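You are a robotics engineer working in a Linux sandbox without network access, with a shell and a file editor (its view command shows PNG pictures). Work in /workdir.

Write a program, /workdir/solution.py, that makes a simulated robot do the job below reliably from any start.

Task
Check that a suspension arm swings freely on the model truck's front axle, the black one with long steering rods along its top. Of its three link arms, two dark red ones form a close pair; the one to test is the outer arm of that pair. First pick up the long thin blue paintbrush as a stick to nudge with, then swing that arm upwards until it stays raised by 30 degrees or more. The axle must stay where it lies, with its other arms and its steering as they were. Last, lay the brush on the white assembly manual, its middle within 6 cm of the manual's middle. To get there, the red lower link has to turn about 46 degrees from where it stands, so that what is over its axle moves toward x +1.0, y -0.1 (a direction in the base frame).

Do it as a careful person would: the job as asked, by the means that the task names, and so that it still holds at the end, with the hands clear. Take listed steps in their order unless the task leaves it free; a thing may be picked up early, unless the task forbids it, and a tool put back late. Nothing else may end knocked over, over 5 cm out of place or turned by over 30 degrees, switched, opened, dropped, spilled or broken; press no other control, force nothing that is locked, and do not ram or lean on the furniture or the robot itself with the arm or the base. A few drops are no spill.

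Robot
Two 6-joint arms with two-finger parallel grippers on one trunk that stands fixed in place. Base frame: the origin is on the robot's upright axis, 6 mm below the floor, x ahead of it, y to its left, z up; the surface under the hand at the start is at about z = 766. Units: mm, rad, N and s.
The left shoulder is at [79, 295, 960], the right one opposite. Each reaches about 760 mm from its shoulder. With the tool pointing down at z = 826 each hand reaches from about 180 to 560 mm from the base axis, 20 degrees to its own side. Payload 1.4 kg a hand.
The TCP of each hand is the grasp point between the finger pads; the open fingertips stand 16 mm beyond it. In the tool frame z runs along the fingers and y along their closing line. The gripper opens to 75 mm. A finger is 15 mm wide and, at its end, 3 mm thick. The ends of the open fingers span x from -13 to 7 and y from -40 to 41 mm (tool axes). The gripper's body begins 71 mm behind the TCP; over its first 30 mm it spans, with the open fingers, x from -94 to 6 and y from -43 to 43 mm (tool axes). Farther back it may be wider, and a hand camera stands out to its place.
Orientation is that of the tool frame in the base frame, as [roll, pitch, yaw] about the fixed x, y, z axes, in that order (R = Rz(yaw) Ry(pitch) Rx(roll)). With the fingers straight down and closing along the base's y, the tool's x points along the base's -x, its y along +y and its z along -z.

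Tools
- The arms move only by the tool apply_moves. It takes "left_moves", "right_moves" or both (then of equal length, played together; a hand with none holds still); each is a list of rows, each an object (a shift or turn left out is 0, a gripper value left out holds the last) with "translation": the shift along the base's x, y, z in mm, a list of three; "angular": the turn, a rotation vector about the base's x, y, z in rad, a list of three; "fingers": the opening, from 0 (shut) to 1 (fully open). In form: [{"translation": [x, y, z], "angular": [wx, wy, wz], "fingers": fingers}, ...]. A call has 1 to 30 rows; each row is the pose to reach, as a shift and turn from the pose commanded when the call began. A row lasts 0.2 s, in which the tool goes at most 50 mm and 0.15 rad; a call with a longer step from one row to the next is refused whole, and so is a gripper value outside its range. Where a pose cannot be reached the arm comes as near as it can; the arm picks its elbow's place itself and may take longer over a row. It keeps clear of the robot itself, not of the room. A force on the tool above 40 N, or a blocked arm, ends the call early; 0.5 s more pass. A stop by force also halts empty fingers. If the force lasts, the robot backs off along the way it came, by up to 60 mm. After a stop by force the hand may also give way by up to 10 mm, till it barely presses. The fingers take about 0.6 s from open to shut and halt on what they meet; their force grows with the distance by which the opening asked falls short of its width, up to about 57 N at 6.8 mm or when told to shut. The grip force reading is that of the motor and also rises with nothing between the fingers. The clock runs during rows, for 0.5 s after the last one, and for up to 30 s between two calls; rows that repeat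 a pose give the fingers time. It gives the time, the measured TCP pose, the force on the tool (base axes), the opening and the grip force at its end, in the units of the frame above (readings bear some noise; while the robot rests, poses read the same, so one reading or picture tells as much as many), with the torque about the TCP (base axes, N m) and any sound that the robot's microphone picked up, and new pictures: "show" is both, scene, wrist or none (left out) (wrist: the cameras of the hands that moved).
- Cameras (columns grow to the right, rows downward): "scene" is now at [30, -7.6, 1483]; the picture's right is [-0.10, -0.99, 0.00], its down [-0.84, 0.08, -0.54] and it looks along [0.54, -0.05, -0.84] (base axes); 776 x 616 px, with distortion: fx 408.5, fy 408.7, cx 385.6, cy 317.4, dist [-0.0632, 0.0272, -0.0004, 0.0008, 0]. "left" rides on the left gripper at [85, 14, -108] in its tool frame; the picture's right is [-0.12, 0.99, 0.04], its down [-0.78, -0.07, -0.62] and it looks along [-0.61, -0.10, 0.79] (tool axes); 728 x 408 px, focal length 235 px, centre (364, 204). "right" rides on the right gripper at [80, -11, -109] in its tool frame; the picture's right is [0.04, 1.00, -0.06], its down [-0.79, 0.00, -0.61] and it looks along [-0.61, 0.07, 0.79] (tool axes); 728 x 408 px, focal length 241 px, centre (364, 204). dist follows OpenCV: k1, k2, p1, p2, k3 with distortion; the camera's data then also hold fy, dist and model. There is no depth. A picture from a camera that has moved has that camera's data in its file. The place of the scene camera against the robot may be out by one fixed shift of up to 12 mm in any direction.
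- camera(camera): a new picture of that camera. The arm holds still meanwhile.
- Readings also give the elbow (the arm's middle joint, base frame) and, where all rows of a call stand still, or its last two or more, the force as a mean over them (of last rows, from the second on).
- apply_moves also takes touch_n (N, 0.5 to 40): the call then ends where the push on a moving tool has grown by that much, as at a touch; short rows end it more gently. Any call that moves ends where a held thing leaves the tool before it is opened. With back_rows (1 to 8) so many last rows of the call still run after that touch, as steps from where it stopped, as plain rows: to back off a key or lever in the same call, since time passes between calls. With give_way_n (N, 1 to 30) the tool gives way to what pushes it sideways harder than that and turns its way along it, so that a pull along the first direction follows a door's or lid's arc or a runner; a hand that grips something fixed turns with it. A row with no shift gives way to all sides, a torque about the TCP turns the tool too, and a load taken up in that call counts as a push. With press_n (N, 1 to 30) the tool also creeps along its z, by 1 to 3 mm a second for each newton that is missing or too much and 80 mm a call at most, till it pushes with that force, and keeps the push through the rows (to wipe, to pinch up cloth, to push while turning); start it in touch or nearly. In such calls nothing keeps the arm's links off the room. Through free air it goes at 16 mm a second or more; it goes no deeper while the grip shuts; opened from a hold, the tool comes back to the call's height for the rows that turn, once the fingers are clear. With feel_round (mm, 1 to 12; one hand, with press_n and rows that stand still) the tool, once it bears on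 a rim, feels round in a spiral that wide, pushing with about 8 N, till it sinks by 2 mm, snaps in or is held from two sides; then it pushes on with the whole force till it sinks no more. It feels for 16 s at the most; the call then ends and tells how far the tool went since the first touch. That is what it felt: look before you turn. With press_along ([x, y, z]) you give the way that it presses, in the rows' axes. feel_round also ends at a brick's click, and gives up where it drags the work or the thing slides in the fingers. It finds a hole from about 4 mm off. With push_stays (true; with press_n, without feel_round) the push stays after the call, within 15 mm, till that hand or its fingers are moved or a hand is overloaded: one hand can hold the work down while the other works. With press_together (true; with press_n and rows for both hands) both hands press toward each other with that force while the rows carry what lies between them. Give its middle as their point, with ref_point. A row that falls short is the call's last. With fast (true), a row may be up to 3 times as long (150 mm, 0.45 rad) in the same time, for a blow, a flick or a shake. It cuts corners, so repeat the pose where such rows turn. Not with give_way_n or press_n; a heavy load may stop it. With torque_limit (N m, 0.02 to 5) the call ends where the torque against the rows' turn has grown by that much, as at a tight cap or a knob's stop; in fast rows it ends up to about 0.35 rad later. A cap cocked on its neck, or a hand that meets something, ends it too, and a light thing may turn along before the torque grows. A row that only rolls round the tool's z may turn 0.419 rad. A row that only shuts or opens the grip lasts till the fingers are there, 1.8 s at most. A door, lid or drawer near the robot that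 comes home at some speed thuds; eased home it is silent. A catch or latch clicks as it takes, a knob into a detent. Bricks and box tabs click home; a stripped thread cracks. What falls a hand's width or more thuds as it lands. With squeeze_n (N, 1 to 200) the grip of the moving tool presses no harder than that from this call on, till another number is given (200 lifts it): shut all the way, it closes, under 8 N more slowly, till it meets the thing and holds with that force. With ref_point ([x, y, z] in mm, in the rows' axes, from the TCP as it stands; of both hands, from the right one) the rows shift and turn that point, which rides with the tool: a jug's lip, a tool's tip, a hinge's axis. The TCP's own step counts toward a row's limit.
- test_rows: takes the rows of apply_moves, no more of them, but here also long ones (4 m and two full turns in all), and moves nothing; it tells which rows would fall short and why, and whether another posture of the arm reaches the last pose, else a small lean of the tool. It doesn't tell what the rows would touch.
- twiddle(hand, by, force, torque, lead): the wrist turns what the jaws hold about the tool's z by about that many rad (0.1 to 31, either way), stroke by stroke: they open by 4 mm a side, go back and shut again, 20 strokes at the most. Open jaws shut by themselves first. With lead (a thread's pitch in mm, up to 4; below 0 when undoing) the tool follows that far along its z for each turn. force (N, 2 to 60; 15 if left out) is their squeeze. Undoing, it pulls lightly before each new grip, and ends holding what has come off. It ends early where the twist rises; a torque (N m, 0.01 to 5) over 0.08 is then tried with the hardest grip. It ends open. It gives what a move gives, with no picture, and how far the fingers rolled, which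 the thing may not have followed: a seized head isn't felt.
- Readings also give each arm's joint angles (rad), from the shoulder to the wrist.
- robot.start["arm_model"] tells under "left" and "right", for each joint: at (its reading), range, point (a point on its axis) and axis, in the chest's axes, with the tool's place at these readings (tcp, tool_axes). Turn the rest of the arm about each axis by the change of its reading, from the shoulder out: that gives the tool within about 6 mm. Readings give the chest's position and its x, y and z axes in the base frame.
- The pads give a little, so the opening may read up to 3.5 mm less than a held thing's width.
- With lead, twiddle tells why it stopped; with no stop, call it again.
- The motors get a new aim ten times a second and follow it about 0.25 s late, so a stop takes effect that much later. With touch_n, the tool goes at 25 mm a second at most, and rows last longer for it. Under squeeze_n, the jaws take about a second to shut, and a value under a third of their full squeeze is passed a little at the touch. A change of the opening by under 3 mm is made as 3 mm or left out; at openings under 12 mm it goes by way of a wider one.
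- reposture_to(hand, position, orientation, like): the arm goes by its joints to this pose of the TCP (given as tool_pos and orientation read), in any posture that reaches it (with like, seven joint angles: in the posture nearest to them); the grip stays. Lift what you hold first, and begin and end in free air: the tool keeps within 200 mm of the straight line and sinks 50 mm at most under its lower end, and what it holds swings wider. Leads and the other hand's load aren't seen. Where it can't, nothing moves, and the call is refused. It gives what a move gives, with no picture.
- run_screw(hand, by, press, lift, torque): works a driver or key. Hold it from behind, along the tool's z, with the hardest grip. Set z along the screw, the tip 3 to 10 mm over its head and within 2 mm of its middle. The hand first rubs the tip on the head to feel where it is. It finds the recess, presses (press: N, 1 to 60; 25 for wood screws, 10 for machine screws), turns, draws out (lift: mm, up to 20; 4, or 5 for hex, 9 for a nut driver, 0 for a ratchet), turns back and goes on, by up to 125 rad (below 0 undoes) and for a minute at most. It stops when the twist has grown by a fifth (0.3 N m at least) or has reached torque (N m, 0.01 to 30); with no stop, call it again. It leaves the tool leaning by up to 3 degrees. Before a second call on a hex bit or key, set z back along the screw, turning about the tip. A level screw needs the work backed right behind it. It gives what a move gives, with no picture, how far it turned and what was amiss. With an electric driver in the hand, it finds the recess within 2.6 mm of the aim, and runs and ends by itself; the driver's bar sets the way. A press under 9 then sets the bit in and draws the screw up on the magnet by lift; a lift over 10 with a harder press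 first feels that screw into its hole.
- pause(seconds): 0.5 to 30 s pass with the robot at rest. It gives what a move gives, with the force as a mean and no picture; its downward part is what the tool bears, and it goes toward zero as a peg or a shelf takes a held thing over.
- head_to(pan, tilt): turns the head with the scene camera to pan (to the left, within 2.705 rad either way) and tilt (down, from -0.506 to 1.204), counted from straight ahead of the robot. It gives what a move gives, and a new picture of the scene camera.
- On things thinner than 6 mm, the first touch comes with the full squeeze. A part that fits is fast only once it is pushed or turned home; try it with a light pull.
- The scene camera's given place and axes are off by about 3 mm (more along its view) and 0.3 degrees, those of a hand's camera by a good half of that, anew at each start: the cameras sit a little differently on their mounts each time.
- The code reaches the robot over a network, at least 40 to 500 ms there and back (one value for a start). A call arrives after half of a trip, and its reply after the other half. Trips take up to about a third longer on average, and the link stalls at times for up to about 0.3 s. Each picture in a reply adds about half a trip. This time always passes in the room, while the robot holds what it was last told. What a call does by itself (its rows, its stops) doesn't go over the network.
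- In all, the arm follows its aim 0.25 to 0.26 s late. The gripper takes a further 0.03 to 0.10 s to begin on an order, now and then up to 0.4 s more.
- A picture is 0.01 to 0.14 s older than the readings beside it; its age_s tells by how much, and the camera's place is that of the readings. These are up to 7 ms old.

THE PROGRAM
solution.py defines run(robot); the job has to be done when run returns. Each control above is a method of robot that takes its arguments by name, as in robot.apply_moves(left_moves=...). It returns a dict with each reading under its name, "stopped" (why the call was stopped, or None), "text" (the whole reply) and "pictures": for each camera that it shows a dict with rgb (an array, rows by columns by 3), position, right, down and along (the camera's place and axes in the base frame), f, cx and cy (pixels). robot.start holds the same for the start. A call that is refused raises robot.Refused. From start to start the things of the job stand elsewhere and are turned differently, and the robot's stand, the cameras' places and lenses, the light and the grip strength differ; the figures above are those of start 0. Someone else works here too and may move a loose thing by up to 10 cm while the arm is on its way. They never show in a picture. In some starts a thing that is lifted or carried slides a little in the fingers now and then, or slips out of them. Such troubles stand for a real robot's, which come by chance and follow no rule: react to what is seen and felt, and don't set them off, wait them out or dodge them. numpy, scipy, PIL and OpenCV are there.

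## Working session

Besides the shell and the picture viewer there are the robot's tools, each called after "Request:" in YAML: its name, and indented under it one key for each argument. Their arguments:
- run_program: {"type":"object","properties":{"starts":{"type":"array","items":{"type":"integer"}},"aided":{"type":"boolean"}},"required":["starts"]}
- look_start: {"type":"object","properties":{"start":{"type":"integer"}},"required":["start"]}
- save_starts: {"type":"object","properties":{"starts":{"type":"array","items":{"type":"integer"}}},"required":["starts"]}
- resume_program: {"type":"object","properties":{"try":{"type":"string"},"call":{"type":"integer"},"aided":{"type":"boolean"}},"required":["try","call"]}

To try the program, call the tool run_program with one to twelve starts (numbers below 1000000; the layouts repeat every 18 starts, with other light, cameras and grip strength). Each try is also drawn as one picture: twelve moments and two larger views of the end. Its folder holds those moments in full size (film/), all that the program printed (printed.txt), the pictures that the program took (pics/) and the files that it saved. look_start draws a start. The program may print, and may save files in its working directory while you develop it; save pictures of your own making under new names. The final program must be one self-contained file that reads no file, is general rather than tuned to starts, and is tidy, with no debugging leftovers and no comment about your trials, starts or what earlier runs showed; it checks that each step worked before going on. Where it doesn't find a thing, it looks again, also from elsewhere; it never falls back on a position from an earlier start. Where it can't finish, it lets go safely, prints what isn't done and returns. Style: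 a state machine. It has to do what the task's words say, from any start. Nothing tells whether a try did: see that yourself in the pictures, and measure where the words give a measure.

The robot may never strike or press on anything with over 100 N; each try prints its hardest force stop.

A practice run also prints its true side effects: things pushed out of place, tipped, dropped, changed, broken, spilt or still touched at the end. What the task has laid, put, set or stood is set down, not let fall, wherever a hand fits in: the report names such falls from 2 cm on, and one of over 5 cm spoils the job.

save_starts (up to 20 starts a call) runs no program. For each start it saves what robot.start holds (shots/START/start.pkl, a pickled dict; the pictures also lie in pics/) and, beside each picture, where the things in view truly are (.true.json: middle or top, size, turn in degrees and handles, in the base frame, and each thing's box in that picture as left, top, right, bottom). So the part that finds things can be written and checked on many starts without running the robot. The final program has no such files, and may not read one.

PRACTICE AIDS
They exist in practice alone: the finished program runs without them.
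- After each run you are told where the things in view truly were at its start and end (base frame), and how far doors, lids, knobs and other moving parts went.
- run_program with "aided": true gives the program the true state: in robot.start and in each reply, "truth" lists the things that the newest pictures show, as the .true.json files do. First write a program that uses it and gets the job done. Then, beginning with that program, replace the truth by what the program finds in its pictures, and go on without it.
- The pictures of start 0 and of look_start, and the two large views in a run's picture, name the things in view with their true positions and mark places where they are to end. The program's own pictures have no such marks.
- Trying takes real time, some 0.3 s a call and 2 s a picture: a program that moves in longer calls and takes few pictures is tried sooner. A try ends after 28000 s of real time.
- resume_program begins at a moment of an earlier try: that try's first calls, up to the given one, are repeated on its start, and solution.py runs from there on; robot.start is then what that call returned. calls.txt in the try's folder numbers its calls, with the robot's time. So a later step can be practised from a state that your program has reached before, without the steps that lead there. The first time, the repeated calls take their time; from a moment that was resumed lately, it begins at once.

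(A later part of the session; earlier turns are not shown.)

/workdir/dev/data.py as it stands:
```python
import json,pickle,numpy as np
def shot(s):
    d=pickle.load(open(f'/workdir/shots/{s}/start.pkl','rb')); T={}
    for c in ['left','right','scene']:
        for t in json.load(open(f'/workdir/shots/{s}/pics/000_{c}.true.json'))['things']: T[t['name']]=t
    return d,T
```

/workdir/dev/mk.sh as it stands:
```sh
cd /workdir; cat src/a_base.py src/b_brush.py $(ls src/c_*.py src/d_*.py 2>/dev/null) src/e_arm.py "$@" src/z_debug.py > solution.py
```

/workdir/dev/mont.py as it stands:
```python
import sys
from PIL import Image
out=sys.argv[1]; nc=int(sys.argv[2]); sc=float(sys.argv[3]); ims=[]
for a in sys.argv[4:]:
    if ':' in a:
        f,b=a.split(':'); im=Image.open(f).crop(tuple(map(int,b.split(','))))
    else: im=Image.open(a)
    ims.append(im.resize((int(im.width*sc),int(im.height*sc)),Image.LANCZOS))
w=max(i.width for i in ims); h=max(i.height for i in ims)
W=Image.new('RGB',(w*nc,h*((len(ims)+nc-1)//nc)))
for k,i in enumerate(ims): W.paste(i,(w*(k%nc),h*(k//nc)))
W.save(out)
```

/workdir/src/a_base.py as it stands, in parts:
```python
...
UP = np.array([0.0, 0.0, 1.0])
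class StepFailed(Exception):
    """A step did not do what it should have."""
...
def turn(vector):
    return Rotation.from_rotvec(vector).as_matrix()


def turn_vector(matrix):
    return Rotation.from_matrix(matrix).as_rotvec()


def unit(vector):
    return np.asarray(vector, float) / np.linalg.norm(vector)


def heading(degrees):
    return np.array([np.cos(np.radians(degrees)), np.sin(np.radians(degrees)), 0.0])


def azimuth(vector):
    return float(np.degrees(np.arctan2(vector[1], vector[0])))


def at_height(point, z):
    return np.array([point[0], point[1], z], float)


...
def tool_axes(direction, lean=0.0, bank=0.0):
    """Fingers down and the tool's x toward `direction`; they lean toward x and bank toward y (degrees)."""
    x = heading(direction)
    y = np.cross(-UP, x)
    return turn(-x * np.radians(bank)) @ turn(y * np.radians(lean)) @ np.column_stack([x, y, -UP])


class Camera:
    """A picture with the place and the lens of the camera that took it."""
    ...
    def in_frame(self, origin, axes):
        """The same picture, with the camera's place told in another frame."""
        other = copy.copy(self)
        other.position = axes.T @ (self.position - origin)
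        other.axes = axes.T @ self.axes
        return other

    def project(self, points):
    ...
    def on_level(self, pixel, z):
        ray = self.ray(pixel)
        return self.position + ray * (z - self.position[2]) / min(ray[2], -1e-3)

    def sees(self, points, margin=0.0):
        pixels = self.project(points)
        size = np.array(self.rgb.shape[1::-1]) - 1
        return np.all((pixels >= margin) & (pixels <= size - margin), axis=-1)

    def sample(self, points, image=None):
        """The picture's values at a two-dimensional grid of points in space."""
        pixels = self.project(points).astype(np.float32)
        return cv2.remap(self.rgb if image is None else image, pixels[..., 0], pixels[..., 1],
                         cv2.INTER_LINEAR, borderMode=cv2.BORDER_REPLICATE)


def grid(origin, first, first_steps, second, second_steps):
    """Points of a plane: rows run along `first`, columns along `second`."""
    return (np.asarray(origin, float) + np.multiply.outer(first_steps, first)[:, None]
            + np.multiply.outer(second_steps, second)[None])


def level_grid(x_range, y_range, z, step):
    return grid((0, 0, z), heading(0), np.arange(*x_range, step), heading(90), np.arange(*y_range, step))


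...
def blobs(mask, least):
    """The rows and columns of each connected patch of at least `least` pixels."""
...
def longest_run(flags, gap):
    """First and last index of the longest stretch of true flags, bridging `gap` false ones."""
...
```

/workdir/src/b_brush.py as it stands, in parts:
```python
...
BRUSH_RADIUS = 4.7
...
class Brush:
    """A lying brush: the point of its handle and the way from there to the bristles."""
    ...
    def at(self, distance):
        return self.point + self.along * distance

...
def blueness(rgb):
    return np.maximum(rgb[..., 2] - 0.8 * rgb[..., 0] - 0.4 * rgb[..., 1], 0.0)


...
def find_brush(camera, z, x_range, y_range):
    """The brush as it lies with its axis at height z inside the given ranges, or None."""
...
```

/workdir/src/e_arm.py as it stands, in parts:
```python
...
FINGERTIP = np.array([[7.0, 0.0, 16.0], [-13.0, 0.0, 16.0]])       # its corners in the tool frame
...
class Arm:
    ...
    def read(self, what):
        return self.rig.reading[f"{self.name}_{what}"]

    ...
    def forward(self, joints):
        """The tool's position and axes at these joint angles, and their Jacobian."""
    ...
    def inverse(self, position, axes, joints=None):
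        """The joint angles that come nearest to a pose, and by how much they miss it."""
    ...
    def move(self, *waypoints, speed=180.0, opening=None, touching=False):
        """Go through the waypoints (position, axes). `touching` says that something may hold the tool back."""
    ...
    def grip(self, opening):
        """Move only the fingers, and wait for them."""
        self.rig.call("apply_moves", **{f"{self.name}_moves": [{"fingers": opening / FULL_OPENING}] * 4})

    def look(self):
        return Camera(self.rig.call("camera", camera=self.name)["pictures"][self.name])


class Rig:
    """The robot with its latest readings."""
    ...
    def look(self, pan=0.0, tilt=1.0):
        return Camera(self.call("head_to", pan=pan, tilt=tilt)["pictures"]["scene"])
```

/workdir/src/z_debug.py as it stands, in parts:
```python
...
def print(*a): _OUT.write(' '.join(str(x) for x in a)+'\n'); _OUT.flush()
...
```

Request:
run_program:
  starts: [8]
  aided: true

```text
start 8: the program ran to its end; ended at 67 s after 41 calls; force stops 0; side effects: grease brush is still touched; picture: runs/007_start8/film.png
truly, at the start (base frame, mm): grease brush middle [284.0, 146.0, 759.0], turned -90.0 degrees; red lower link middle [480.0, 299.0, 762.0], turned to -0.8 degrees (shut 0.0, open 53.0); assembly manual middle [488.0, -201.0, 757.0], turned -107.0 degrees; red upper link middle [483.0, 274.0, 772.0], turned to -0.6 degrees (shut 0.0, open 55.0); front lower link middle [483.0, 237.0, 769.0], turned to -0.6 degrees (shut 0.0, open 45.0); drag link middle [550.0, 234.0, 803.0], turned to 0.4 degrees (shut 0.0, open -70.0); link bracket middle [537.0, -40.0, 759.0], turned -51.0 degrees; tie rod middle [554.0, 252.0, 798.0], turned to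 -0.0 degrees (shut 0.0, open 33.0); hex bit middle [470.0, 419.0, 767.0], turned 59.0 degrees; manual page middle [488.0, -201.0, 760.0], its own corners [[386.0, -58.0, 760.0], [324.0, -263.0, 760.0], [590.0, -344.0, 760.0], [652.0, -138.0, 760.0]], 100% lying open; servo lead middle [534.0, 59.0, 759.0]; hex bit middle [475.0, 429.0, 767.0], turned 59.0 degrees; front axle middle [542.0, 254.0, 772.0], turned 88.0 degrees; hex bit middle [480.0, 440.0, 767.0], turned 59.0 degrees; loop strap length middle [586.0, 12.0, 805.0], turned to -0.0 degrees (shut 0.0, open 75.0); right steering knuckle middle [550.0, 340.0, 775.0], turned to 0.0 degrees (shut 0.0, open 32.0)
truly, at the end (base frame, mm): grease brush middle [487.0, 307.0, 916.0], turned 88.0 degrees; red lower link middle [492.0, 291.0, 798.0], turned to 45.0 degrees (shut 0.0, open 53.0); assembly manual middle [488.0, -201.0, 757.0], turned -107.0 degrees; drag link middle [551.0, 233.0, 803.0], turned to 0.8 degrees (shut 0.0, open -70.0); tie rod middle [554.0, 252.0, 798.0], turned to -0.1 degrees (shut 0.0, open 33.0); red upper link middle [481.0, 265.0, 771.0], turned to -1.1 degrees (shut 0.0, open 55.0); front lower link middle [485.0, 229.0, 768.0], turned to -1.1 degrees (shut 0.0, open 45.0); front axle middle [542.0, 252.0, 772.0], turned 94.0 degrees; right steering knuckle middle [540.0, 338.0, 775.0], turned to 0.1 degrees (shut 0.0, open 32.0); right front stub shaft middle [538.0, 355.0, 771.0], turned to 0.0 degrees (shut 0.0, open 360.0); left steering knuckle middle [553.0, 167.0, 775.0], turned to 0.1 degrees (shut 0.0, open 32.0); hex bit middle [470.0, 419.0, 767.0], turned 59.0 degrees; hex bit middle [475.0, 429.0, 767.0], turned 59.0 degrees; shock absorber middle [628.0, 185.0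, 762.0], turned 166.0 degrees; hex bit middle [480.0, 440.0, 767.0], turned 59.0 degrees; hex bit middle [488.0, 448.0, 767.0], turned 59.0 degrees
truly, parts that move: red lower link turns from 0 (shut) to 53 (open) degrees: -0.8 at the start, -0.8 to 45 on the way, 45 at the end; red upper link turns from 0 (shut) to 55 (open) degrees: -0.6 at the start, -1.1 to -0.6 on the way, -1.1 at the end; front lower link turns from 0 (shut) to 45 (open) degrees: -0.6 at the start, -1.1 to -0.6 on the way, -1.1 at the end; drag link turns from 0 (shut) to -70 (open) degrees: 0.4 at the start, 0.4 to 0.8 on the way, 0.8 at the end; tie rod turns from 0 (shut) to 33 (open) degrees: -0 at the start, -0.1 to -0 on the way, -0.1 at the end; loop strap length turns from 0 (shut) to 75 (open) degrees: -0 at the start, -0 to -0 on the way, -0 at the end; right steering knuckle turns from 0 (shut) to 32 (open) degrees: 0 at the start, 0 to 0.1 on the way, 0.1 at the end; left steering knuckle turns from 0 (shut) to 32 (open) degrees: 0 at the start, 0 to 0.1 on the way, 0.1 at the end
```

```bash
cd /workdir; R=$(ls -d runs/* | tail -1); echo $R; tail -n 42 $R/out.txt | grep -v pic | sed 's/ t .* err/ err/; s/B .* L/L/'; python3 dev/mont.py pics/a.png 2 1 $(ls $R/pics/*left.png | tail -n 10 | sed -n '2p;3p;8p;10p')
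```

```text
runs/007_start8
   #14 l err [-1.9 -1.9  0.6] [-0.1 -0.1 -0.4] F [-5.7, -1.4, -0.1] w 5.0 L -0.8 [531.0, 294.0, 761.0] 0.04
tip [-56.4  12.7  36. ] slope 44
   #16 l err [ 0.4  0.7 -1.3] [-0.  -0.3 -0.3] F [0.6, 0.4, 2.2] w 5.0 L -0.8 [531.0, 294.0, 761.0] 0.04
tip [-54.2  18.3   7.5] slope 44
   #17 l err [0.7 1.3 1.5] [ 0.1 -0.   0.1] F [0.5, -0.3, 2.5] w 5.0 L -0.8 [531.0, 294.0, 761.0] 0.04
tip [-54.2  18.8   1. ] slope 43
   #19 l err [2.6 2.5 2. ] [ 0.8 -0.3 -0.1] F [4.2, 0.6, -0.1] w 5.0 L -0.8 [531.0, 294.0, 761.0] 0.04
tip [-53.   13.4   0.5] slope 44
   #20 l err [0.9 4.3 0.4] [ 0.4 -0.1  0.1] F [5.2, 1.3, -0.7] w 5.0 L -0.8 [531.0, 294.0, 761.0] 0.04
tip [-54.8   8.3   0.5] slope 44
   #21 l err [0.6 2.5 0.3] [ 0.4 -0.  -0.1] F [2.4, 1.2, -0.7] w 5.0 L -0.8 [531.0, 294.0, 761.0] 0.04
tip [-55.    2.3   0.5] slope 44
   #22 l err [-1.   2.8  0.5] [ 0.4  0.3 -0. ] F [-1.7, 0.5, -0.7] w 5.0 L -0.6 [530.0, 294.0, 761.0] 0.02
tip [-55.9  -0.2   1. ] slope 43
   #23 l err [0.4 3.5 0.8] [ 0.4 -0.  -0. ] F [-0.9, 1.6, -0.1] w 5.0 L -0.1 [529.0, 293.0, 761.0] 0.0
tip [-55.8  -2.2   1. ] slope 43
   #24 l err [0.2 2.8 0.6] [ 0.4  0.5 -0.2] F [-5.2, 0.5, 0.4] w 5.0 L 0.7 [528.0, 292.0, 761.0] -0.04
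tip [-53.7  -6.1   1. ] slope 43
   #26 l err [-0.9  2.5 -3.8] [0.4 0.7 0.3] F [3.2, 0.6, -3.5] w 5.0 L 3.0 [527.0, 291.0, 761.0] -0.06
tip [-55.6  -7.2   3. ] slope 43
   #28 l err [-0.9  2.2 -3. ] [0.3 0.7 0.4] F [0.4, 0.2, -2.9] w 5.0 L 13.2 [527.0, 291.0, 761.0] -0.07
tip [-54.6  -8.2  12. ] slope 43
   #30 l err [-0.2  2.6 -1.3] [0.3 0.4 0.4] F [-1.9, 0.6, -1.2] w 5.0 L 24.9 [527.0, 291.0, 761.0] -0.07
tip [-50.6  -8.   22. ] slope 43
   #32 l err [0.1 2.3 1.2] [0.3 0.  0.4] F [-0.1, 0.1, -2.2] w 5.0 L 35.6 [526.0, 291.0, 761.0] -0.07
tip [-45.2  -7.8  29. ] slope 43
   #34 l err [-0.1  1.8  0. ] [0.2 0.4 0.2] F [-8.1, 1.3, -1.4] w 5.0 L 44.0 [526.0, 291.0, 761.0] -0.07
tip [-43.6  -7.7  37. ] slope 43
   #36 l err [0.9 0.6 1.4] [0.2 0.2 0.4] F [5.0, 0.2, 0.5] w 5.0 L 45.0 [526.0, 291.0, 761.0] -0.07
   #38 l err [ 1.3  0.4 -0.3] [0.2 0.1 0. ] F [0.1, -0.1, -2.7] w 5.0 L 45.0 [526.0, 291.0, 761.0] -0.07
   #39 l err [-1.2 -0.8  0. ] [-0.3  0.2 -0.1] F [-6.6, 0.8, -0.6] w 5.0 L 45.0 [526.0, 291.0, 761.0] -0.07
```

View /workdir/pics/a.png

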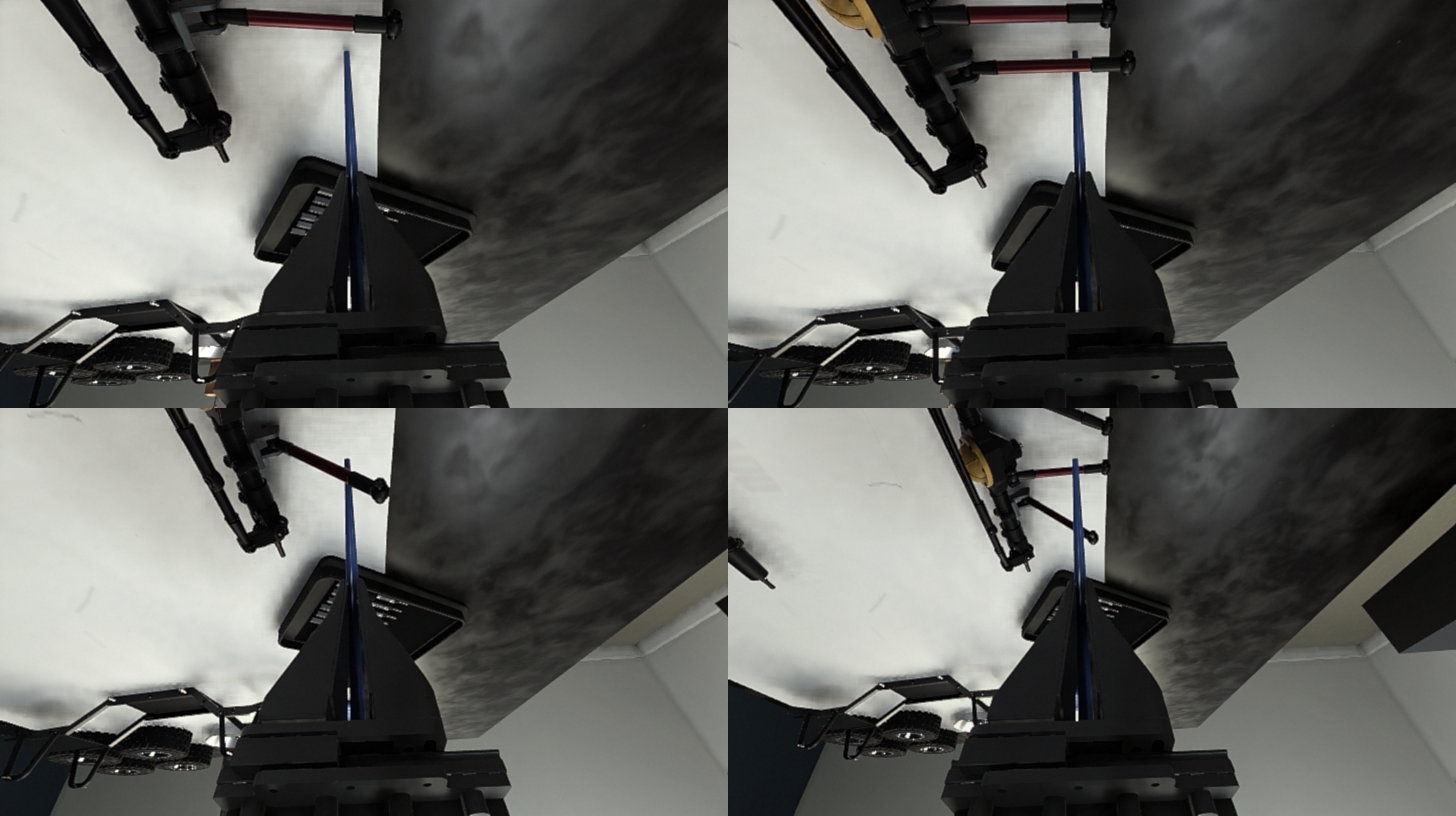

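```bash
cd /workdir; cat > src/c_axle.py <<'E'

# --------------------------------------------------------------------------- seeing the axle
# The axle's frame: origin on the table under the tested link's hinge, x from the link's free end
# toward the axle tube, y along the hinge away from the other links, z up.

HINGE = np.array([0.0, 0.0, 7.0])
OUTER_RED = np.array([[-15.5, 0.8, 7.4], [-59.5, 2.9, 8.5]])        # the red part of the tested link, lying down
INNER_RED = np.array([[-17.0, -27.9, 25.1], [-51.5, -22.1, 16.8]])
BLACK_LINK = np.array([[-14.0, -73.0, 9.5], [-68.0, -49.3, 19.0]])
AXLE_TUBE = np.array([[16.5, 50.0, 17.0], [16.5, -129.0, 17.0]])
STEERING_RODS = np.array([[23.0, 40.0, 46.0], [23.0, -119.0, 46.0]])
BRASS_COVER = np.array([24.0, -40.0, 29.0])


@dataclass
class Axle:
    """Where the axle's frame lies, and by how many degrees the tested link is raised."""
    origin: np.ndarray
    axes: np.ndarray
    raised: float = 0.0

    def world(self, points):
        return self.origin + np.asarray(points, float) @ self.axes.T

    def local(self, points):
        return (np.asarray(points, float) - self.origin) @ self.axes


def swung(points, degrees):
    """Points of the tested link once it is raised by that much."""
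    return HINGE + (np.asarray(points, float) - HINGE) @ turn([0, np.radians(degrees), 0]).T


def redness(rgb):
    red, green, blue = np.moveaxis(rgb, -1, 0)
    return np.maximum(red - 1.25 * green - 0.5 * np.abs(green - blue), 0.0)


def match_axle(camera, covers, yaws):
    """Of the axles with their brass cover at these places and so turned, the one that fits the picture best."""
    smooth = cv2.GaussianBlur(camera.rgb, (0, 0), 0.7)
    grey = smooth.mean(axis=2)
    layers = np.dstack([grey, np.minimum(3 * redness(smooth) / (grey + 15), 1.0)])
    rods = [(OUTER_RED, 8), (INNER_RED, 8), (BLACK_LINK, 8), (STEERING_RODS, 11), (AXLE_TUBE, 14)]
    lines = []
    for rod, clear in rods:
        side = unit(np.cross(rod[1] - rod[0], UP)) * clear
        lines += [np.linspace(*rod, 8) + offset for offset in (0, side, -side)]
    best, best_score = None, -np.inf
    for yaw in yaws:
        axes = turn(UP * np.radians(yaw))
        points = covers[:, None] + (np.concatenate(lines) - BRASS_COVER) @ axes.T
        shape = (len(covers), len(rods), 3, 8)
        grey, red = np.moveaxis(camera.sample(points, layers).reshape(*shape, 2), -1, 0)
        in_view = camera.sees(points).reshape(shape)[:, :, 0]
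        contrast = (grey[:, :, 1:] - grey[:, :, :1]) / (grey[:, :, 1:] + grey[:, :, :1] + 30)
        dark = (contrast.mean(axis=2) + contrast.min(axis=2)) / 2
        tint = red[:, :2, 0] - red[:, :2, 1:].max(axis=2)
        score = (dark * in_view).mean(axis=2).sum(axis=1) + 0.5 * (tint * in_view[:, :2]).mean(axis=2).sum(axis=1)
        if score.max() > best_score:
            best_score = float(score.max())
            best = Axle(covers[score.argmax()] - axes @ BRASS_COVER, axes)
    return best, best_score


def around(point, reach, step):
    """A level square of points about a point."""
    steps = np.arange(-reach, reach + 0.1, step)
    return grid(point, heading(0), steps, heading(90), steps).reshape(-1, 3)


def search_axle(camera, guess, reach):
    """The best match within `reach` of a guess, and its score."""
    for span, step, yaws in ((reach, 3.0, np.arange(-12, 13, 3)), (3.0, 1.0, np.arange(-3, 4))):
        guess, score = match_axle(camera, around(guess.world(BRASS_COVER), span, step),
                                  azimuth(guess.axes[:, 0]) + yaws)
    return guess, score


def find_axle(camera, table_z, x_range, y_range):
    """The axle with steering rods and red links, among all things with a brass cover; None if there is none."""
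    points = level_grid(x_range, y_range, table_z + BRASS_COVER[2], 2.0)
    red, green, blue = np.moveaxis(cv2.GaussianBlur(camera.sample(points), (0, 0), 1.0), -1, 0)
    brass = (np.minimum(red, green) > 1.25 * blue + 10) & (green > 0.62 * red) & (red > 0.95 * green)
    best, best_score = None, 1.0
    for blob in blobs(brass, 12):
        if len(blob[0]) < 500:
            rough, _ = match_axle(camera, around(points[blob].mean(axis=0), 9, 3), np.arange(0, 360, 3))
            axle, score = search_axle(camera, rough, 3.0)
            if score > best_score:
                best, best_score = axle, score
    return best


def red_ends(camera, rod, reach):
    """The pixels at the two ends of a red rod expected within `reach` mm of `rod`, and which are true ends."""
    first, last = camera.project(rod)
    scale = np.linalg.norm(camera.project(rod.mean(axis=0) + camera.axes[:, 0]) - camera.project(rod.mean(axis=0)))
    length = np.linalg.norm(last - first)
    if not (0.4 < scale < 5 and 12 < length < 300):
        return None
    along = (last - first) / length
    side = np.array([-along[1], along[0]])
    pad = (reach + 4) * scale
    steps, across = np.arange(-pad, length + pad, 0.5), np.arange(-pad, pad, 0.5)
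    pixels = grid(first, along, steps, side, across).astype(np.float32)
    rgb = cv2.remap(camera.rgb, pixels[..., 0], pixels[..., 1], cv2.INTER_LINEAR)
    red = redness(cv2.GaussianBlur(rgb, (0, 0), 1.2))
    level = np.percentile(red.max(axis=1), 70)
    patches = list(blobs(red > max(0.3 * level, 4.0), 60)) if level > 6 else []
    if not patches:
        return None
    rows, columns = max(patches, key=lambda patch: red[patch].sum())
    line = np.polyfit(steps[rows], across[columns], 1, w=np.sqrt(red[rows, columns]))
    on_rod = np.abs(across - np.polyval(line, steps)[:, None]) < 2.5 * scale
    profile = (red * on_rod).sum(axis=1)
    run = longest_run(profile > 0.5 * np.median(profile[np.unique(rows)]), gap=int(20 * scale))
    if run is None or steps[run[1]] - steps[run[0]] < 0.4 * length:
        return None
    blue = (blueness(rgb) / (rgb[..., 2] + 20) * on_rod).max(axis=1)
    ends, whole = [], []
    for index, outward in zip(run, (-0.25, 0.25)):
        step = steps[index] + outward
        end = first + along * step + side * np.polyval(line, step)
        inside = np.all(end > 3 * scale) and np.all(end < np.array(camera.rgb.shape[1::-1]) - 3 * scale)
        behind_brush = blue[max(index - 6, 0):index + 7].max() > 0.2
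        ends.append(end)
        whole.append(inside and not behind_brush and 2 < index < len(steps) - 3)
    return np.array(ends), np.array(whole)


def fit_axle(camera, guess, shift_doubt, turn_doubt, swing_doubt, need_both=False):
    """Fit the axle to the red links in a close picture. The doubts (mm, degrees) weigh the guess."""
    outer = red_ends(camera, guess.world(swung(OUTER_RED, guess.raised)), 8)
    inner_rod = guess.world(INNER_RED)
    inner = red_ends(camera, inner_rod, 8) if camera.sees(inner_rod, 10).all() else None
    if outer is None or (need_both and inner is None):
        return None
    pivot = OUTER_RED.mean(axis=0)
    doubts = np.r_[[shift_doubt] * 3, turn_doubt, turn_doubt, 2 * turn_doubt, swing_doubt]

    def changed(change):
        axes = guess.axes @ turn(np.radians(change[3:6]))
        return Axle(guess.world(pivot) + change[:3] - axes @ pivot, axes, guess.raised + change[6])

    def misses(change):
        axle, result = changed(change), []
        for seen, rod in ((outer, swung(OUTER_RED, axle.raised)), (inner, INNER_RED)):
            if seen is not None:
                ends, whole = seen
                expected = camera.project(axle.world(rod))
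                along = unit(expected[1] - expected[0])
                result += [(expected - ends) @ along * whole, (expected - ends) @ [-along[1], along[0]]]
        return np.concatenate(result)

    fit = least_squares(lambda change: np.r_[misses(change) / 0.5, change / doubts], np.zeros(7))
    return changed(fit.x) if fit.cost < 25 else None

E
cat > dev/t_axle.py <<'E'
import sys,time; sys.path.insert(0,'dev')
from data import *
for f in ('a_base','b_brush','c_axle'): exec(open(f'src/{f}.py').read())
np.set_printoptions(precision=0,suppress=True)
_s=search_axle
def search_axle(*a):
    r=_s(*a); sc.append(round(r[1],2)); return r
out=[]
for s in range(58):
    d,T=shot(s); L=T['red lower link']; cam=Camera(d['pictures']['scene']); sc=[]; t=time.time()
    a=find_axle(cam,760,(200,1000),(-400,700))
    out.append(f"{s} {None if a is None else (a.origin[:2]-L['pivot'][:2])} {'' if a is None else round(azimuth(a.axes[:,0])+np.degrees(np.arcsin(L['axis'][0])))} {sorted(sc)[::-1][:3]}")
for i in range(0,58,3): print(*[o.ljust(45) for o in out[i:i+3]])
print(time.time()-t)
E
python3 dev/t_axle.py
```

```text
0 [6. 4.] 0 [2.19, 0.67]                      1 [ -4. -13.] -1 [1.91, 0.54, 0.29]           2 [4. 5.] -1 [2.56, 0.69, 0.3]               
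3 [1. 9.] -1 [1.79, 0.5, 0.34]                4 [-0. -6.] 0 [2.38, 0.54, 0.22]              5 [-3. -1.] 0 [2.62, 0.64, 0.55]             
6 [-11.  -2.] 0 [1.41, 0.4, 0.4]              7 [0. 5.] 0 [2.09, 0.65]                      8 [-14.   2.] 0 [2.76, 0.77, 0.62]           
9 [ 4. -1.] 0 [2.04, 0.71, 0.36]              10 [10.  7.] -1 [2.03, 0.64, 0.16]            11 None  [0.32, 0.21]                        
12 [11.  5.] 0 [2.93, 0.76, 0.29]             13 [8. 5.] 0 [2.09, 0.55, 0.54]               14 [ 7. -2.] -1 [2.22, 0.72, 0.66]           
15 [ -0. -11.] 0 [2.55, 0.68, 0.47]           16 [5. 7.] 0 [3.06, 0.69, 0.57]               17 [ 8. -2.] 0 [1.3, 0.59, 0.19]             
18 None  [0.46, 0.44, 0.25]                   19 [ 1. -3.] -1 [1.5, 0.55]                   20 None  [0.69]                              
21 [9. 9.] -1 [2.35, 0.66]                    22 [  2. -11.] -1 [2.65, 0.53, 0.33]          23 [ 2. -1.] 0 [1.86, 0.49, 0.3]             
24 [2. 6.] 0 [2.24, 0.67, 0.32]               25 [-2. -1.] -1 [1.66, 0.44]                  26 [11. -0.] -1 [2.98, 0.77, 0.36]           
27 [16. -7.] -1 [1.43, 0.6, 0.32]             28 None  [0.63, 0.21]                         29 [14.  9.] 0 [2.97, 0.7, 0.3]              
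30 [2. 5.] 0 [2.91, 0.71, 0.61]               31 [3. 8.] 0 [1.24, 0.66, 0.35]               32 [  9. -10.] -2 [1.05, 0.59, 0.18]         
33 [-3.  5.] 0 [2.59, 0.66, 0.2]              34 None  [0.96, 0.46, 0.41]                   35 [8. 5.] 0 [2.06, 0.65, 0.19]              
36 None  [0.58, 0.51, 0.47]                   37 [10. -4.] -1 [2.2, 0.62, 0.31]             38 [12.  4.] 0 [1.96, 0.58, 0.3]             
39 [-3. -2.] -1 [2.29, 0.7, 0.27]             40 [15. -3.] -1 [1.86, 0.63]                  41 [ 3. -9.] -1 [1.78, 0.6, 0.33]            
42 [13. -0.] 0 [1.51, 0.54, 0.31]             43 [-5. -7.] -2 [1.92, 0.52]                  44 [ 2. -5.] 0 [2.26, 0.62]                  
45 [21.  8.] 0 [2.62, 0.69, 0.16]             46 [13. -4.] 0 [1.95, 0.59, 0.17]             47 None  [0.56, 0.29]                        
48 [6. 3.] 1 [1.77, 0.54, 0.4]                49 [3. 2.] 0 [2.48, 0.66, 0.64]               50 [ 3. -5.] 0 [1.94, 0.63, 0.23]            
51 [-6. -4.] 0 [2.08, 0.53, 0.38]             52 [ 1. 12.] -1 [1.42, 0.69, 0.56]            53 [3. 2.] -1 [2.05, 0.63, 0.1]              
54 [ 4. -2.] 0 [2.71, 0.76, 0.5]              55 [ 2. -5.] 0 [2.57, 0.82]                   56 [ 3. -9.] -1 [2.27, 0.51, 0.34]           
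57 [13.  7.] -2 [3.23, 0.72]                 
0.24229121208190918
```

```bash
cd /workdir; cat >> src/b_brush.py <<'E'

GRIP_POINT = np.array([-9.0, 0.0, 10.5])       # where the pads hold a brush taken off the table (tool frame)


def held_point(camera, slant):
    """The pixel of the handle's point, which should leave the fingers toward x, slanting toward z.

    The camera is told in the tool frame. None if no handle sticks out there.
    """
    along = np.array([np.cos(np.radians(slant)), 0.0, np.sin(np.radians(slant))])
    steps, across = np.arange(22.0, 125.0, 0.25), np.arange(-14.0, 14.1, 0.25)
    points = grid(GRIP_POINT, along, steps, np.array([0.0, 1.0, 0.0]), across)
    blue = cv2.GaussianBlur(blueness(camera.sample(points)), (0, 0), 1.5) * camera.sees(points)
    blue = np.maximum(blue - np.median(blue, axis=1, keepdims=True), 0)
    level = np.median(blue[:100].max(axis=1))
    run = longest_run(blue.max(axis=1) > max(0.3 * level, 3.0), gap=48)
    if level < 6 or run is None or steps[run[0]] > 40 or steps[run[1]] < 38:
        return None
    body = slice(run[0], run[1] + 1)
    weight = np.maximum(blue[body] - 0.2 * level, 0) + 1e-6
    mass = weight.sum(axis=1)
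    line = np.polyfit(steps[body], weight @ across / mass, 1, w=np.sqrt(mass))
    return camera.project(GRIP_POINT + along * steps[run[1]] + [0.0, np.polyval(line, steps[run[1]]), 0.0])

E
cat > dev/t_fit.py <<'E'
import sys,time,pickle; sys.path.insert(0,'dev')
for f in ('a_base','b_brush','c_axle'): exec(open(f'src/{f}.py').read())
np.set_printoptions(precision=1,suppress=True,linewidth=200)
LOG=pickle.load(open('runs/007_start8/log.pkl','rb')); ax=None
for i,(c,a,r) in enumerate(LOG):
    if 'left_tool_pos' in r: rd=r
    if i<15 or 'left' not in r.get('pictures',{}): continue
    T={t['name']:t for t in r['truth']}; K=T['red lower link']; B=T['grease brush']
    true=Axle(np.array(K['pivot'])-HINGE,turn(-UP*np.arcsin(K['axis'][0])),K['now']+.8)
    sl=np.arcsin((B['foot_top_z'][1]-B['foot_top_z'][0]-3)/225); tt=true.local(B['centre']-112.5*(heading(B['yaw'])*np.cos(sl)+UP*np.sin(sl)))
    cam=Camera(r['pictures']['left']); p=np.array(rd['left_tool_pos']); R=Rotation.from_euler('xyz',rd['left_orientation']).as_matrix()
    g,sc=search_axle(cam,true,40); g.raised=true.raised
    f=fit_axle(cam,g,10,3,0.5 if g.raised<2 else 8)
    px=held_point(cam.in_frame(p,R),25)
    print(i,'score %.2f'%sc,g.origin-true.origin,'px',px,end=' ')
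    if f is None: print(None); continue
    lc=cam.in_frame(f.origin,f.axes)
    print('fit',f.origin-true.origin,np.degrees(turn_vector(f.axes@true.axes.T)),'ang %.1f/%.1f'%(f.raised,true.raised),'tip',lc.on_level(px,tt[2]),tt,'G',f.local(p+R@GRIP_POINT))
E
python3 dev/t_fit.py
```

```text
15 score 0.58 [ 8.6 25.2  0. ] px [345.2  52.4] None
18 score 1.63 [ 6.3 21.6  0. ] px [345.9  51.2] None
25 score 2.86 [ 5. -3.  0.] px [347.5  73.4] fit [ 5.3 -2.7  1.7] [-1.5 -1.7 -0.2] ang 1.5/1.5 tip [-51.9  11.4   1. ] [-50.9   0.1   1. ] G [-50.4  53.7  52.8]
27 score 2.82 [ 3.7 -2.5  0. ] px [346.5  52.3] fit [ 5.5 -1.8  2.5] [ 0.  -0.2 -0.2] ang 3.3/3.8 tip [-53.4   0.4   3. ] [-51.9   1.1   3. ] G [-51.7  55.1  52.3]
29 score 1.80 [ 3.4 20.9  0. ] px [346.5  52.7] None
31 score 1.50 [7.1 3.6 0. ] px [346.5  52.1] fit [ 7.5 -0.8 -1.5] [ 0.4 -0.5 -3.6] ang 21.3/25.7 tip [-49.1  -1.2  22. ] [-47.    0.3  22. ] G [-50.2  51.8  74.5]
33 score 1.24 [5.3 5.  0. ] px [346.6  52.3] fit [ 10.1   5.6 -17.8] [ 3.4  1.7 -0.4] ang 40.9/36.4 tip [-46.6   3.7  29. ] [-40.5  -0.2  29. ] G [-48.3  53.6  94.6]
35 score 0.69 [33.8 16.6  0. ] px [346.3  51.8] None
37 score 1.04 [ 7.5 29.7  0. ] px [346.3  51.5] None
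40 score 1.80 [ 8. -6.  0.] px [346.7  51.1] fit [ 9.  -6.  -2.1] [-3.6 -2.3 -1.2] ang 44.7/45.8 tip [-47.6 -67.1  85.5] [-46.4 -63.3  85.5] G [-44.7 -15.6 139.6]
```

```bash
cd /workdir; python3 - <<'E'
s=open('src/b_brush.py').read()
s=s.replace('''    blue = cv2.GaussianBlur(blueness(camera.sample(points)), (0, 0), 1.5) * camera.sees(points)
    blue = np.maximum(blue - np.median(blue, axis=1, keepdims=True), 0)
    level = np.median(blue[:100].max(axis=1))
    run = longest_run(blue.max(axis=1) > max(0.3 * level, 3.0), gap=48)
    if level < 6 or run is None or steps[run[0]] > 40 or steps[run[1]] < 38:
        return None
    body = slice(run[0], run[1] + 1)
    weight = np.maximum(blue[body] - 0.2 * level, 0) + 1e-6
''','''    rgb = cv2.GaussianBlur(camera.sample(points), (0, 0), 2.0)
    blue = np.log((rgb[..., 2] + 25) / (rgb[..., 0] + 25))
    blue = (blue - np.maximum(np.median(blue, axis=1, keepdims=True), np.median(blue))) * camera.sees(points)
    level = np.median(blue[:100].max(axis=1))
    run = longest_run(blue.max(axis=1) > max(0.25 * level, 0.1), gap=48)
    if level < 0.15 or run is None or steps[run[0]] > 40 or steps[run[1]] < 38:
        return None
    body = slice(run[0], run[1] + 1)
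    weight = np.maximum(blue[body] - 0.2 * level, 0) + 1e-6
''')
open('src/b_brush.py','w').write(s)
E
cat > src/f_nudge.py <<'E'

# --------------------------------------------------------------------------- nudging the link

LEVER = 53.0                   # how far from the hinge the brush goes under the link
LINK_SIDE = 2.6                # the link's y there
OVERLAP = 5.0                  # how far the point goes past the link's middle
POINT_RADIUS = 1.5
RIM_HEIGHT = 23.0              # what the brush and the fingers clear beside the axle
ENTRY_SLOPE = 38.0
RAISE_TO = 45.0
RAISED_ENOUGH = 36.0


class BrushLost(StepFailed):
    """The brush is no longer held as it has to be."""


def way_in(camera, axle, stick_out):
    """From which direction (axle frame) and how steeply the brush clears what lies beside the link."""
    spot = np.array([-LEVER, LINK_SIDE, 3.0])
    steps = np.arange(16.0, stick_out + 36.0)
    mat = np.percentile(camera.sample(level_grid((-40, 140), (-120, 60), 0, 6) + axle.origin).mean(axis=2), 80)
    free = {}
    for direction in (270, 265, 275, 260, 255, 250):
        lane = grid(spot, -heading(direction), steps, heading(direction + 90), np.arange(-6.0, 6.1, 2.0))
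        taken = camera.sample(axle.world(lane)).mean(axis=2).min(axis=1) < 0.4 * mat
        free[direction] = steps[taken.argmax()] if taken.any() else steps[-1]
    direction = max(free, key=lambda way: free[way] - 0.4 * abs(way - 270))
    slope = np.degrees(np.arctan2(RIM_HEIGHT, free[direction] + OVERLAP))
    if free[direction] < stick_out + 25:
        slope = max(slope, np.degrees(np.arcsin((RIM_HEIGHT + 7) / stick_out)))
    return direction, float(np.clip(slope, 20, 33))


class Nudge:
    """Guides the point of the held brush under the link and lifts it, by the hand's own camera.

    It keeps the tool's pose in the axle's frame: readings carry it along, pictures correct it. The brush
    pivots in the pads under a light push, so lowering the hand keeps its point down on the table.
    """

    def __init__(self, arm, axle, slant):
        self.arm, self.frame, self.raised = arm, axle.axes, axle.raised
        self.position, self.axes = axle.local(arm.position), axle.axes.T @ arm.axes
        self.aim_axes = self.axes
        self.slant, self.stick_out, self.side = slant, 0.0, 0.0
        self.measure_point(self.picture())

    def picture(self):
        """A new picture, with the camera told in the tool frame."""
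        return self.arm.look().in_frame(*self.arm.pose)

    def from_axle(self, camera):
        return camera.in_frame(-self.axes.T @ self.position, self.axes.T)

    def point_in_tool(self, slant):
        slant = np.radians(slant)
        return GRIP_POINT + [self.stick_out * np.cos(slant), self.side, self.stick_out * np.sin(slant)]

    @property
    def point(self):
        return self.position + self.axes @ self.point_in_tool(self.slant)

    @property
    def slope(self):
        return self.slant - np.degrees(np.arcsin(self.axes[2, 0]))

    def measure_point(self, camera, near_link=False):
        """See how far the point sticks out, unless the link may be hiding it."""
        pixel = held_point(camera, self.slant)
        if pixel is None:
            raise BrushLost("the brush does not stick out of the fingers")
        if near_link:
            view = self.from_axle(camera)
            rod = swung(OUTER_RED, self.raised)
            if abs(unit(np.cross(view.ray(pixel), rod[1] - rod[0])) @ (view.position - rod[0])) < 6:
                return
        along = np.array([np.cos(np.radians(self.slant)), 0.0, np.sin(np.radians(self.slant))])
        normal, ray = np.cross(along, [0, 1, 0]), camera.ray(pixel)
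        point = camera.position + ray * ((GRIP_POINT - camera.position) @ normal) / (ray @ normal)
        self.stick_out, self.side = (point - GRIP_POINT) @ along, point[1]
        if self.stick_out < 42 or not camera.sees(point + 4 * along):
            raise BrushLost("the brush has slid too far in the fingers")

    def accept(self, seen):
        self.position, self.axes, self.raised = seen.local(self.position), seen.axes.T @ self.axes, seen.raised

    def observe(self, swing=None):
        """Correct the pose by a picture; `swing` is the angle to which the link has presumably been moved."""
        camera = self.picture()
        guess = Axle(np.zeros(3), np.eye(3), self.raised if swing is None else swing)
        seen = fit_axle(self.from_axle(camera), guess, 2.0, 0.6, 0.1 if swing is None else 8.0)
        if seen is None:
            raise StepFailed("the link is not where it should be")
        self.accept(seen)
        while self.point[2] < POINT_RADIUS and self.slant > -20:
            self.slant -= 0.2
        self.measure_point(camera, near_link=True)

    def go(self, *points, slope=None, speed=40.0):
        """Bring the brush's point through these places; with `slope`, press it down to that slope."""
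        slant = self.slant if slope is None else slope + np.degrees(np.arcsin(self.aim_axes[2, 0]))
        position, axes = self.arm.pose
        goal_axes = self.frame @ self.aim_axes @ self.axes.T @ self.frame.T @ axes
        offset = self.position + self.aim_axes @ self.point_in_tool(slant)
        try:
            self.arm.move(*[(position + self.frame @ (point - offset), goal_axes) for point in np.array(points)],
                          speed=speed)
        finally:
            self.position = self.position + self.frame.T @ (self.arm.position - position)
            self.axes = self.frame.T @ self.arm.axes @ axes.T @ self.frame @ self.axes
        if self.arm.opening < 2:
            raise BrushLost("the brush has slipped out of the fingers")

    def face(self, direction):
        self.aim_axes = tool_axes(direction, self.slant - ENTRY_SLOPE)

    def survey(self):
        """From above, with both red links in view, measure where the axle lies and how far the link is raised."""
        point = np.array([-85.0, 0.0, 55.0 + 0.5 * max(self.raised, 0.0)])
        mount = self.arm.mount
        eye = point + self.aim_axes @ (mount.position - self.point_in_tool(self.slant))
        ray = self.aim_axes @ mount.ray((mount.centre[0], 75))
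        point[1] += -15 - (eye + ray * (15 - eye[2]) / ray[2])[1]
        self.go(at_height(self.point, max(self.point[2], point[2])), point, speed=120)
        for _ in range(3):
            camera = self.picture()
            self.measure_point(camera)
            view = self.from_axle(camera)
            rough, score = search_axle(view, Axle(np.zeros(3), np.eye(3)), 45)
            if score > 1.0:
                for rough.raised in sorted(range(0, 56, 11), key=lambda angle: abs(angle - self.raised)):
                    seen = fit_axle(view, rough, 12.0, 3.0, 1.0 if self.raised == rough.raised == 0 else 12.0, True)
                    if seen is not None:
                        return self.accept(seen)
                point += np.clip(rough.origin, -25, 25)
            point += [-8, -12, 5]
            self.go(point, speed=80)
        raise StepFailed("the hand's camera does not find the red links")

    def slide_under(self, slope):
        x = -LEVER * np.cos(np.radians(self.raised))
        self.go((x, LINK_SIDE + 18, self.point[2]), (x, LINK_SIDE + 10, 20), speed=80)
        self.observe()
        self.go((x, LINK_SIDE + 10, 6))
        self.observe()
        self.go((x, LINK_SIDE + 9, POINT_RADIUS), slope=slope + 4, speed=25)
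        self.observe()
        self.go((x, LINK_SIDE + 3, POINT_RADIUS), slope=slope + 2, speed=20)
        self.observe()
        for _ in range(4):
            if self.point[1] < LINK_SIDE - OVERLAP + 1.5:
                return
            self.go((x, LINK_SIDE - OVERLAP, POINT_RADIUS), slope=min(slope, self.slope), speed=15)
            self.observe()
        raise StepFailed("the brush does not get under the link")

    def lift(self):
        start, side = self.raised, self.point[1]

        def under_link(angle):
            return (-LEVER * np.cos(np.radians(max(angle, start))), side,
                    POINT_RADIUS + LEVER * np.sin(np.radians(angle)))

        angle = 0.0
        for _ in range(7):
            ahead = RAISE_TO - (self.raised if angle > start else angle)
            if ahead < 3:
                return
            goal = angle + min(17.0, 0.85 * ahead)
            self.go(*[under_link(step) for step in np.linspace(angle, goal, 4)[1:]], speed=25)
            self.observe(swing=max(self.raised + goal - max(angle, start), start))
            angle = goal
            if self.raised < angle - 12:
                raise StepFailed("the link does not follow the brush")

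    def withdraw(self):
        """Draw the point out sideways, so that it can rise without touching the link."""
        x, y, z = self.point
        if y < LINK_SIDE + 14:
            self.go((x, LINK_SIDE + 16, max(z, 5.0)), speed=30)

E
cat > src/g_job.py <<'E'

# --------------------------------------------------------------------------- the job

TABLE_GUESS = 762.0            # only until a hand has touched the table
WORK_X, WORK_Y = (60, 720), (-520, 620)
PARKED = {"left": (np.array([270.0, 470.0, 980.0]), tool_axes(205)),
          "right": (np.array([270.0, -470.0, 980.0]), tool_axes(155))}
HEAD_POSES = [(0.0, 1.0), (0.3, 0.9), (-0.3, 0.9), (0.0, 0.7)]
APPROACH_OPENING = 40.0
CARRY_HEIGHT = 30.0


def pose_over(spot, axes, height):
    """The tool pose with the grip point over a spot and the lowest fingertip corner `height` above it."""
    return at_height(spot - axes @ GRIP_POINT, spot[2] + height - (FINGERTIP @ axes[2]).min()), axes


@dataclass
class Grasp:
    """How a hand takes the brush: how far from the point, and whether the tool's x faces the point."""
    arm: Arm
    distance: float
    faces_point: bool
    lean: float = 0.0
    bank: float = 0.0
    as_stick: bool = False

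    def pose(self, brush, height):
        axes = tool_axes(azimuth(-brush.along if self.faces_point else brush.along), self.lean, self.bank)
        return pose_over(at_height(brush.at(self.distance), self.arm.table_z), axes, height)

    def room(self, brush):
        return min(self.arm.room(*self.pose(brush, height)) for height in (-15, 60))


class Job:
    """The state machine. Each state is a method that returns the next one."""

    def __init__(self, robot):
        self.rig = Rig(robot)
        self.left, self.right = self.rig.left, self.rig.right
        self.left.table_z = self.right.table_z = TABLE_GUESS
        self.brush = self.grasp = None
        self.raised = 0.0

    def travel(self, arm, pose, opening=None):
        """Go to a pose by the joints, at a height that clears the things on the table."""
        position, axes = arm.pose
        cruise = TABLE_GUESS + 130
        first, last = [arm.inverse(at_height(p, max(p[2], cruise)), a)[0] for p, a in (arm.pose, pose)]
        count = int(np.abs(last - first).max() / 0.33) + 2
        arm.move(*[arm.forward(joints)[:2] for joints in np.linspace(first, last, count)], pose, opening=opening)

    def park(self, *arms):
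        for arm in arms:
            if np.linalg.norm(arm.position - PARKED[arm.name][0]) > 25:
                self.travel(arm, PARKED[arm.name])

    def touch_down(self, arm, position, axes):
        """Lower the hand till the fingertips stand on what is below, and leave them there with a light push."""
        for depth in (12, 24, 36):
            arm.move((position - depth * UP, axes), speed=40, touching=True)
            if arm.position[2] > position[2] - depth + 6:
                arm.move((arm.position - 4 * UP, axes), touching=True)
                return
        raise StepFailed("the fingers do not meet the table")

    def stick_grasp(self):
        arm = self.left
        for lean in (25, 20, 15):
            along = np.array([np.cos(np.radians(lean - 8)), 0, np.sin(np.radians(lean - 8))])
            distance = max([52] + [d for d in range(52, 84) if arm.mount.sees(GRIP_POINT + along * (d + 17), 4)])
            grasp = Grasp(arm, distance, True, lean, as_stick=True)
            if grasp.room(self.brush) > 0.08:
                return grasp
        return None

    def pick(self, grasp):
        arm, brush = grasp.arm, self.brush
        self.travel(arm, grasp.pose(brush, 65), APPROACH_OPENING)
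        height = 65
        for _ in range(10):
            seen = find_brush(arm.look(), arm.table_z + BRUSH_RADIUS, WORK_X, WORK_Y)
            print(seen)
            if seen is None:
                raise StepFailed("the hand's camera does not find the brush")
            brush = seen
            miss = (grasp.pose(brush, height)[0] - arm.position)
            near = abs(miss @ brush.along) < 6 and abs(miss @ np.cross(UP, brush.along)) < 8
            if height == 0 and near:
                break
            if height == 25 and near:
                height = 0
                self.touch_down(arm, *grasp.pose(brush, 0))
                arm.table_z = arm.position[2] + (FINGERTIP @ arm.axes[2]).min()
                print('table', arm.table_z)
            else:
                rise = [(arm.position + 25 * UP, arm.axes)] if height == 0 else []
                height = 25
                arm.move(*rise, grasp.pose(brush, height), speed=100)
        arm.grip(0)
        arm.move((arm.position + CARRY_HEIGHT * UP, arm.axes), speed=60)
        self.grasp = grasp

    def set_down(self, grasp, brush):
        arm = grasp.arm
        self.carry(arm, grasp.pose(brush, CARRY_HEIGHT))
        self.touch_down(arm, *grasp.pose(brush, 0))
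        arm.move((arm.position + 0.5 * UP, arm.axes), touching=True)
        arm.grip(26)
        arm.move((arm.position + 60 * UP, arm.axes), speed=80)

    def carry(self, arm, pose):
        (start, axes), (goal, goal_axes) = arm.pose, pose
        first, last = arm.inverse(start, axes)[0], arm.inverse(goal, goal_axes)[0]
        count = int(np.abs(last - first).max() / 0.33) + 2
        arm.move(*[(start + (goal - start) * part, arm.forward(first + (last - first) * part)[1])
                   for part in np.linspace(0, 1, count)[1:]], speed=140)
E
cat > dev/exp3.py <<'E'

def run(robot):
    J=Job(robot); rig=J.rig; L,Rt=J.left,J.right
    J.park(L,Rt); cam=rig.look()
    J.brush=find_brush(cam,767,WORK_X,WORK_Y); print(J.brush)
    g=J.stick_grasp(); print(g)
    try:
        J.pick(g)
        axle=find_axle(cam,L.table_z,(200,1000),(-400,700))
        n=Nudge(L,axle,g.lean); d,s=way_in(cam,axle,n.stick_out); print('way',d,s,n.stick_out)
        J.carry(L,pose_over(axle.world((-230,0,0)),axle.axes@tool_axes(d,g.lean-10),55))
        n.face(d); n.survey(); n.slide_under(s); n.lift(); n.withdraw(); n.survey()
        n.go((-200,0,n.point[2]),speed=120)
        g.lean=n.slant; g.distance=n.stick_out
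        J.set_down(g,Brush(np.array([290.,130,0]),heading(-80),0))
    except StepFailed as e:
        print('FAILED',e); L.move((L.position+[0,20,5],L.axes))
    J.park(L); rig.look(); rig.look(-0.4,0.9)
    m=np.array(TRUTH['assembly manual']['centre'])
    J.travel(Rt,((m[0]-130,m[1],930),tool_axes(180,0)),75); Rt.look()
E
cat >> src/z_debug.py <<'E'
def _truetip():
    B=TRUTH.get('grease brush'); K=TRUTH.get('red lower link')
    if not B: return ''
    true=Axle(np.array(K['pivot'])-HINGE,turn(-UP*np.arcsin(K['axis'][0])))
    sl=np.arcsin((B['foot_top_z'][1]-B['foot_top_z'][0]-3)/225)
    return 'TRUE tip %s slope %.0f raised %.1f'%(true.local(B['centre']-112.5*(heading(B['yaw'])*np.cos(sl)+UP*np.sin(sl))),np.degrees(sl),K['now']+.8)
def _wrap(name):
    f=getattr(Nudge,name)
    def g(s,*a,**k):
        try: return f(s,*a,**k)
        finally: print(name,'tip',s.point,'slope %.0f raised %.1f out %.1f'%(s.slope,s.raised,s.stick_out),_truetip())
    setattr(Nudge,name,g)
if 'Nudge' in globals(): _wrap('observe'); _wrap('survey')
E
bash dev/mk.sh src/f_nudge.py src/g_job.py dev/exp3.py; python3 dev/t_fit.py | cut -c1-70
```

```text
15 score 0.58 [ 8.6 25.2  0. ] px [345.1  51.8] None
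18 score 1.63 [ 6.3 21.6  0. ] px [346.   50.6] None
25 score 2.86 [ 5. -3.  0.] px [346.5  51.5] fit [ 5.3 -2.7  1.7] [-1.
27 score 2.82 [ 3.7 -2.5  0. ] px [346.5  51.8] fit [ 5.5 -1.8  2.5] [
29 score 1.80 [ 3.4 20.9  0. ] px [346.5  51.5] None
31 score 1.50 [7.1 3.6 0. ] px [346.6  51.6] fit [ 7.5 -0.8 -1.5] [ 0.
33 score 1.24 [5.3 5.  0. ] px [346.7  51.7] fit [ 10.1   5.6 -17.8] [
35 score 0.69 [33.8 16.6  0. ] px [346.5  51.2] None
37 score 1.04 [ 7.5 29.7  0. ] px [346.2  50.9] None
40 score 1.80 [ 8. -6.  0.] px [346.7  50.5] fit [ 9.  -6.  -2.1] [-3.
```

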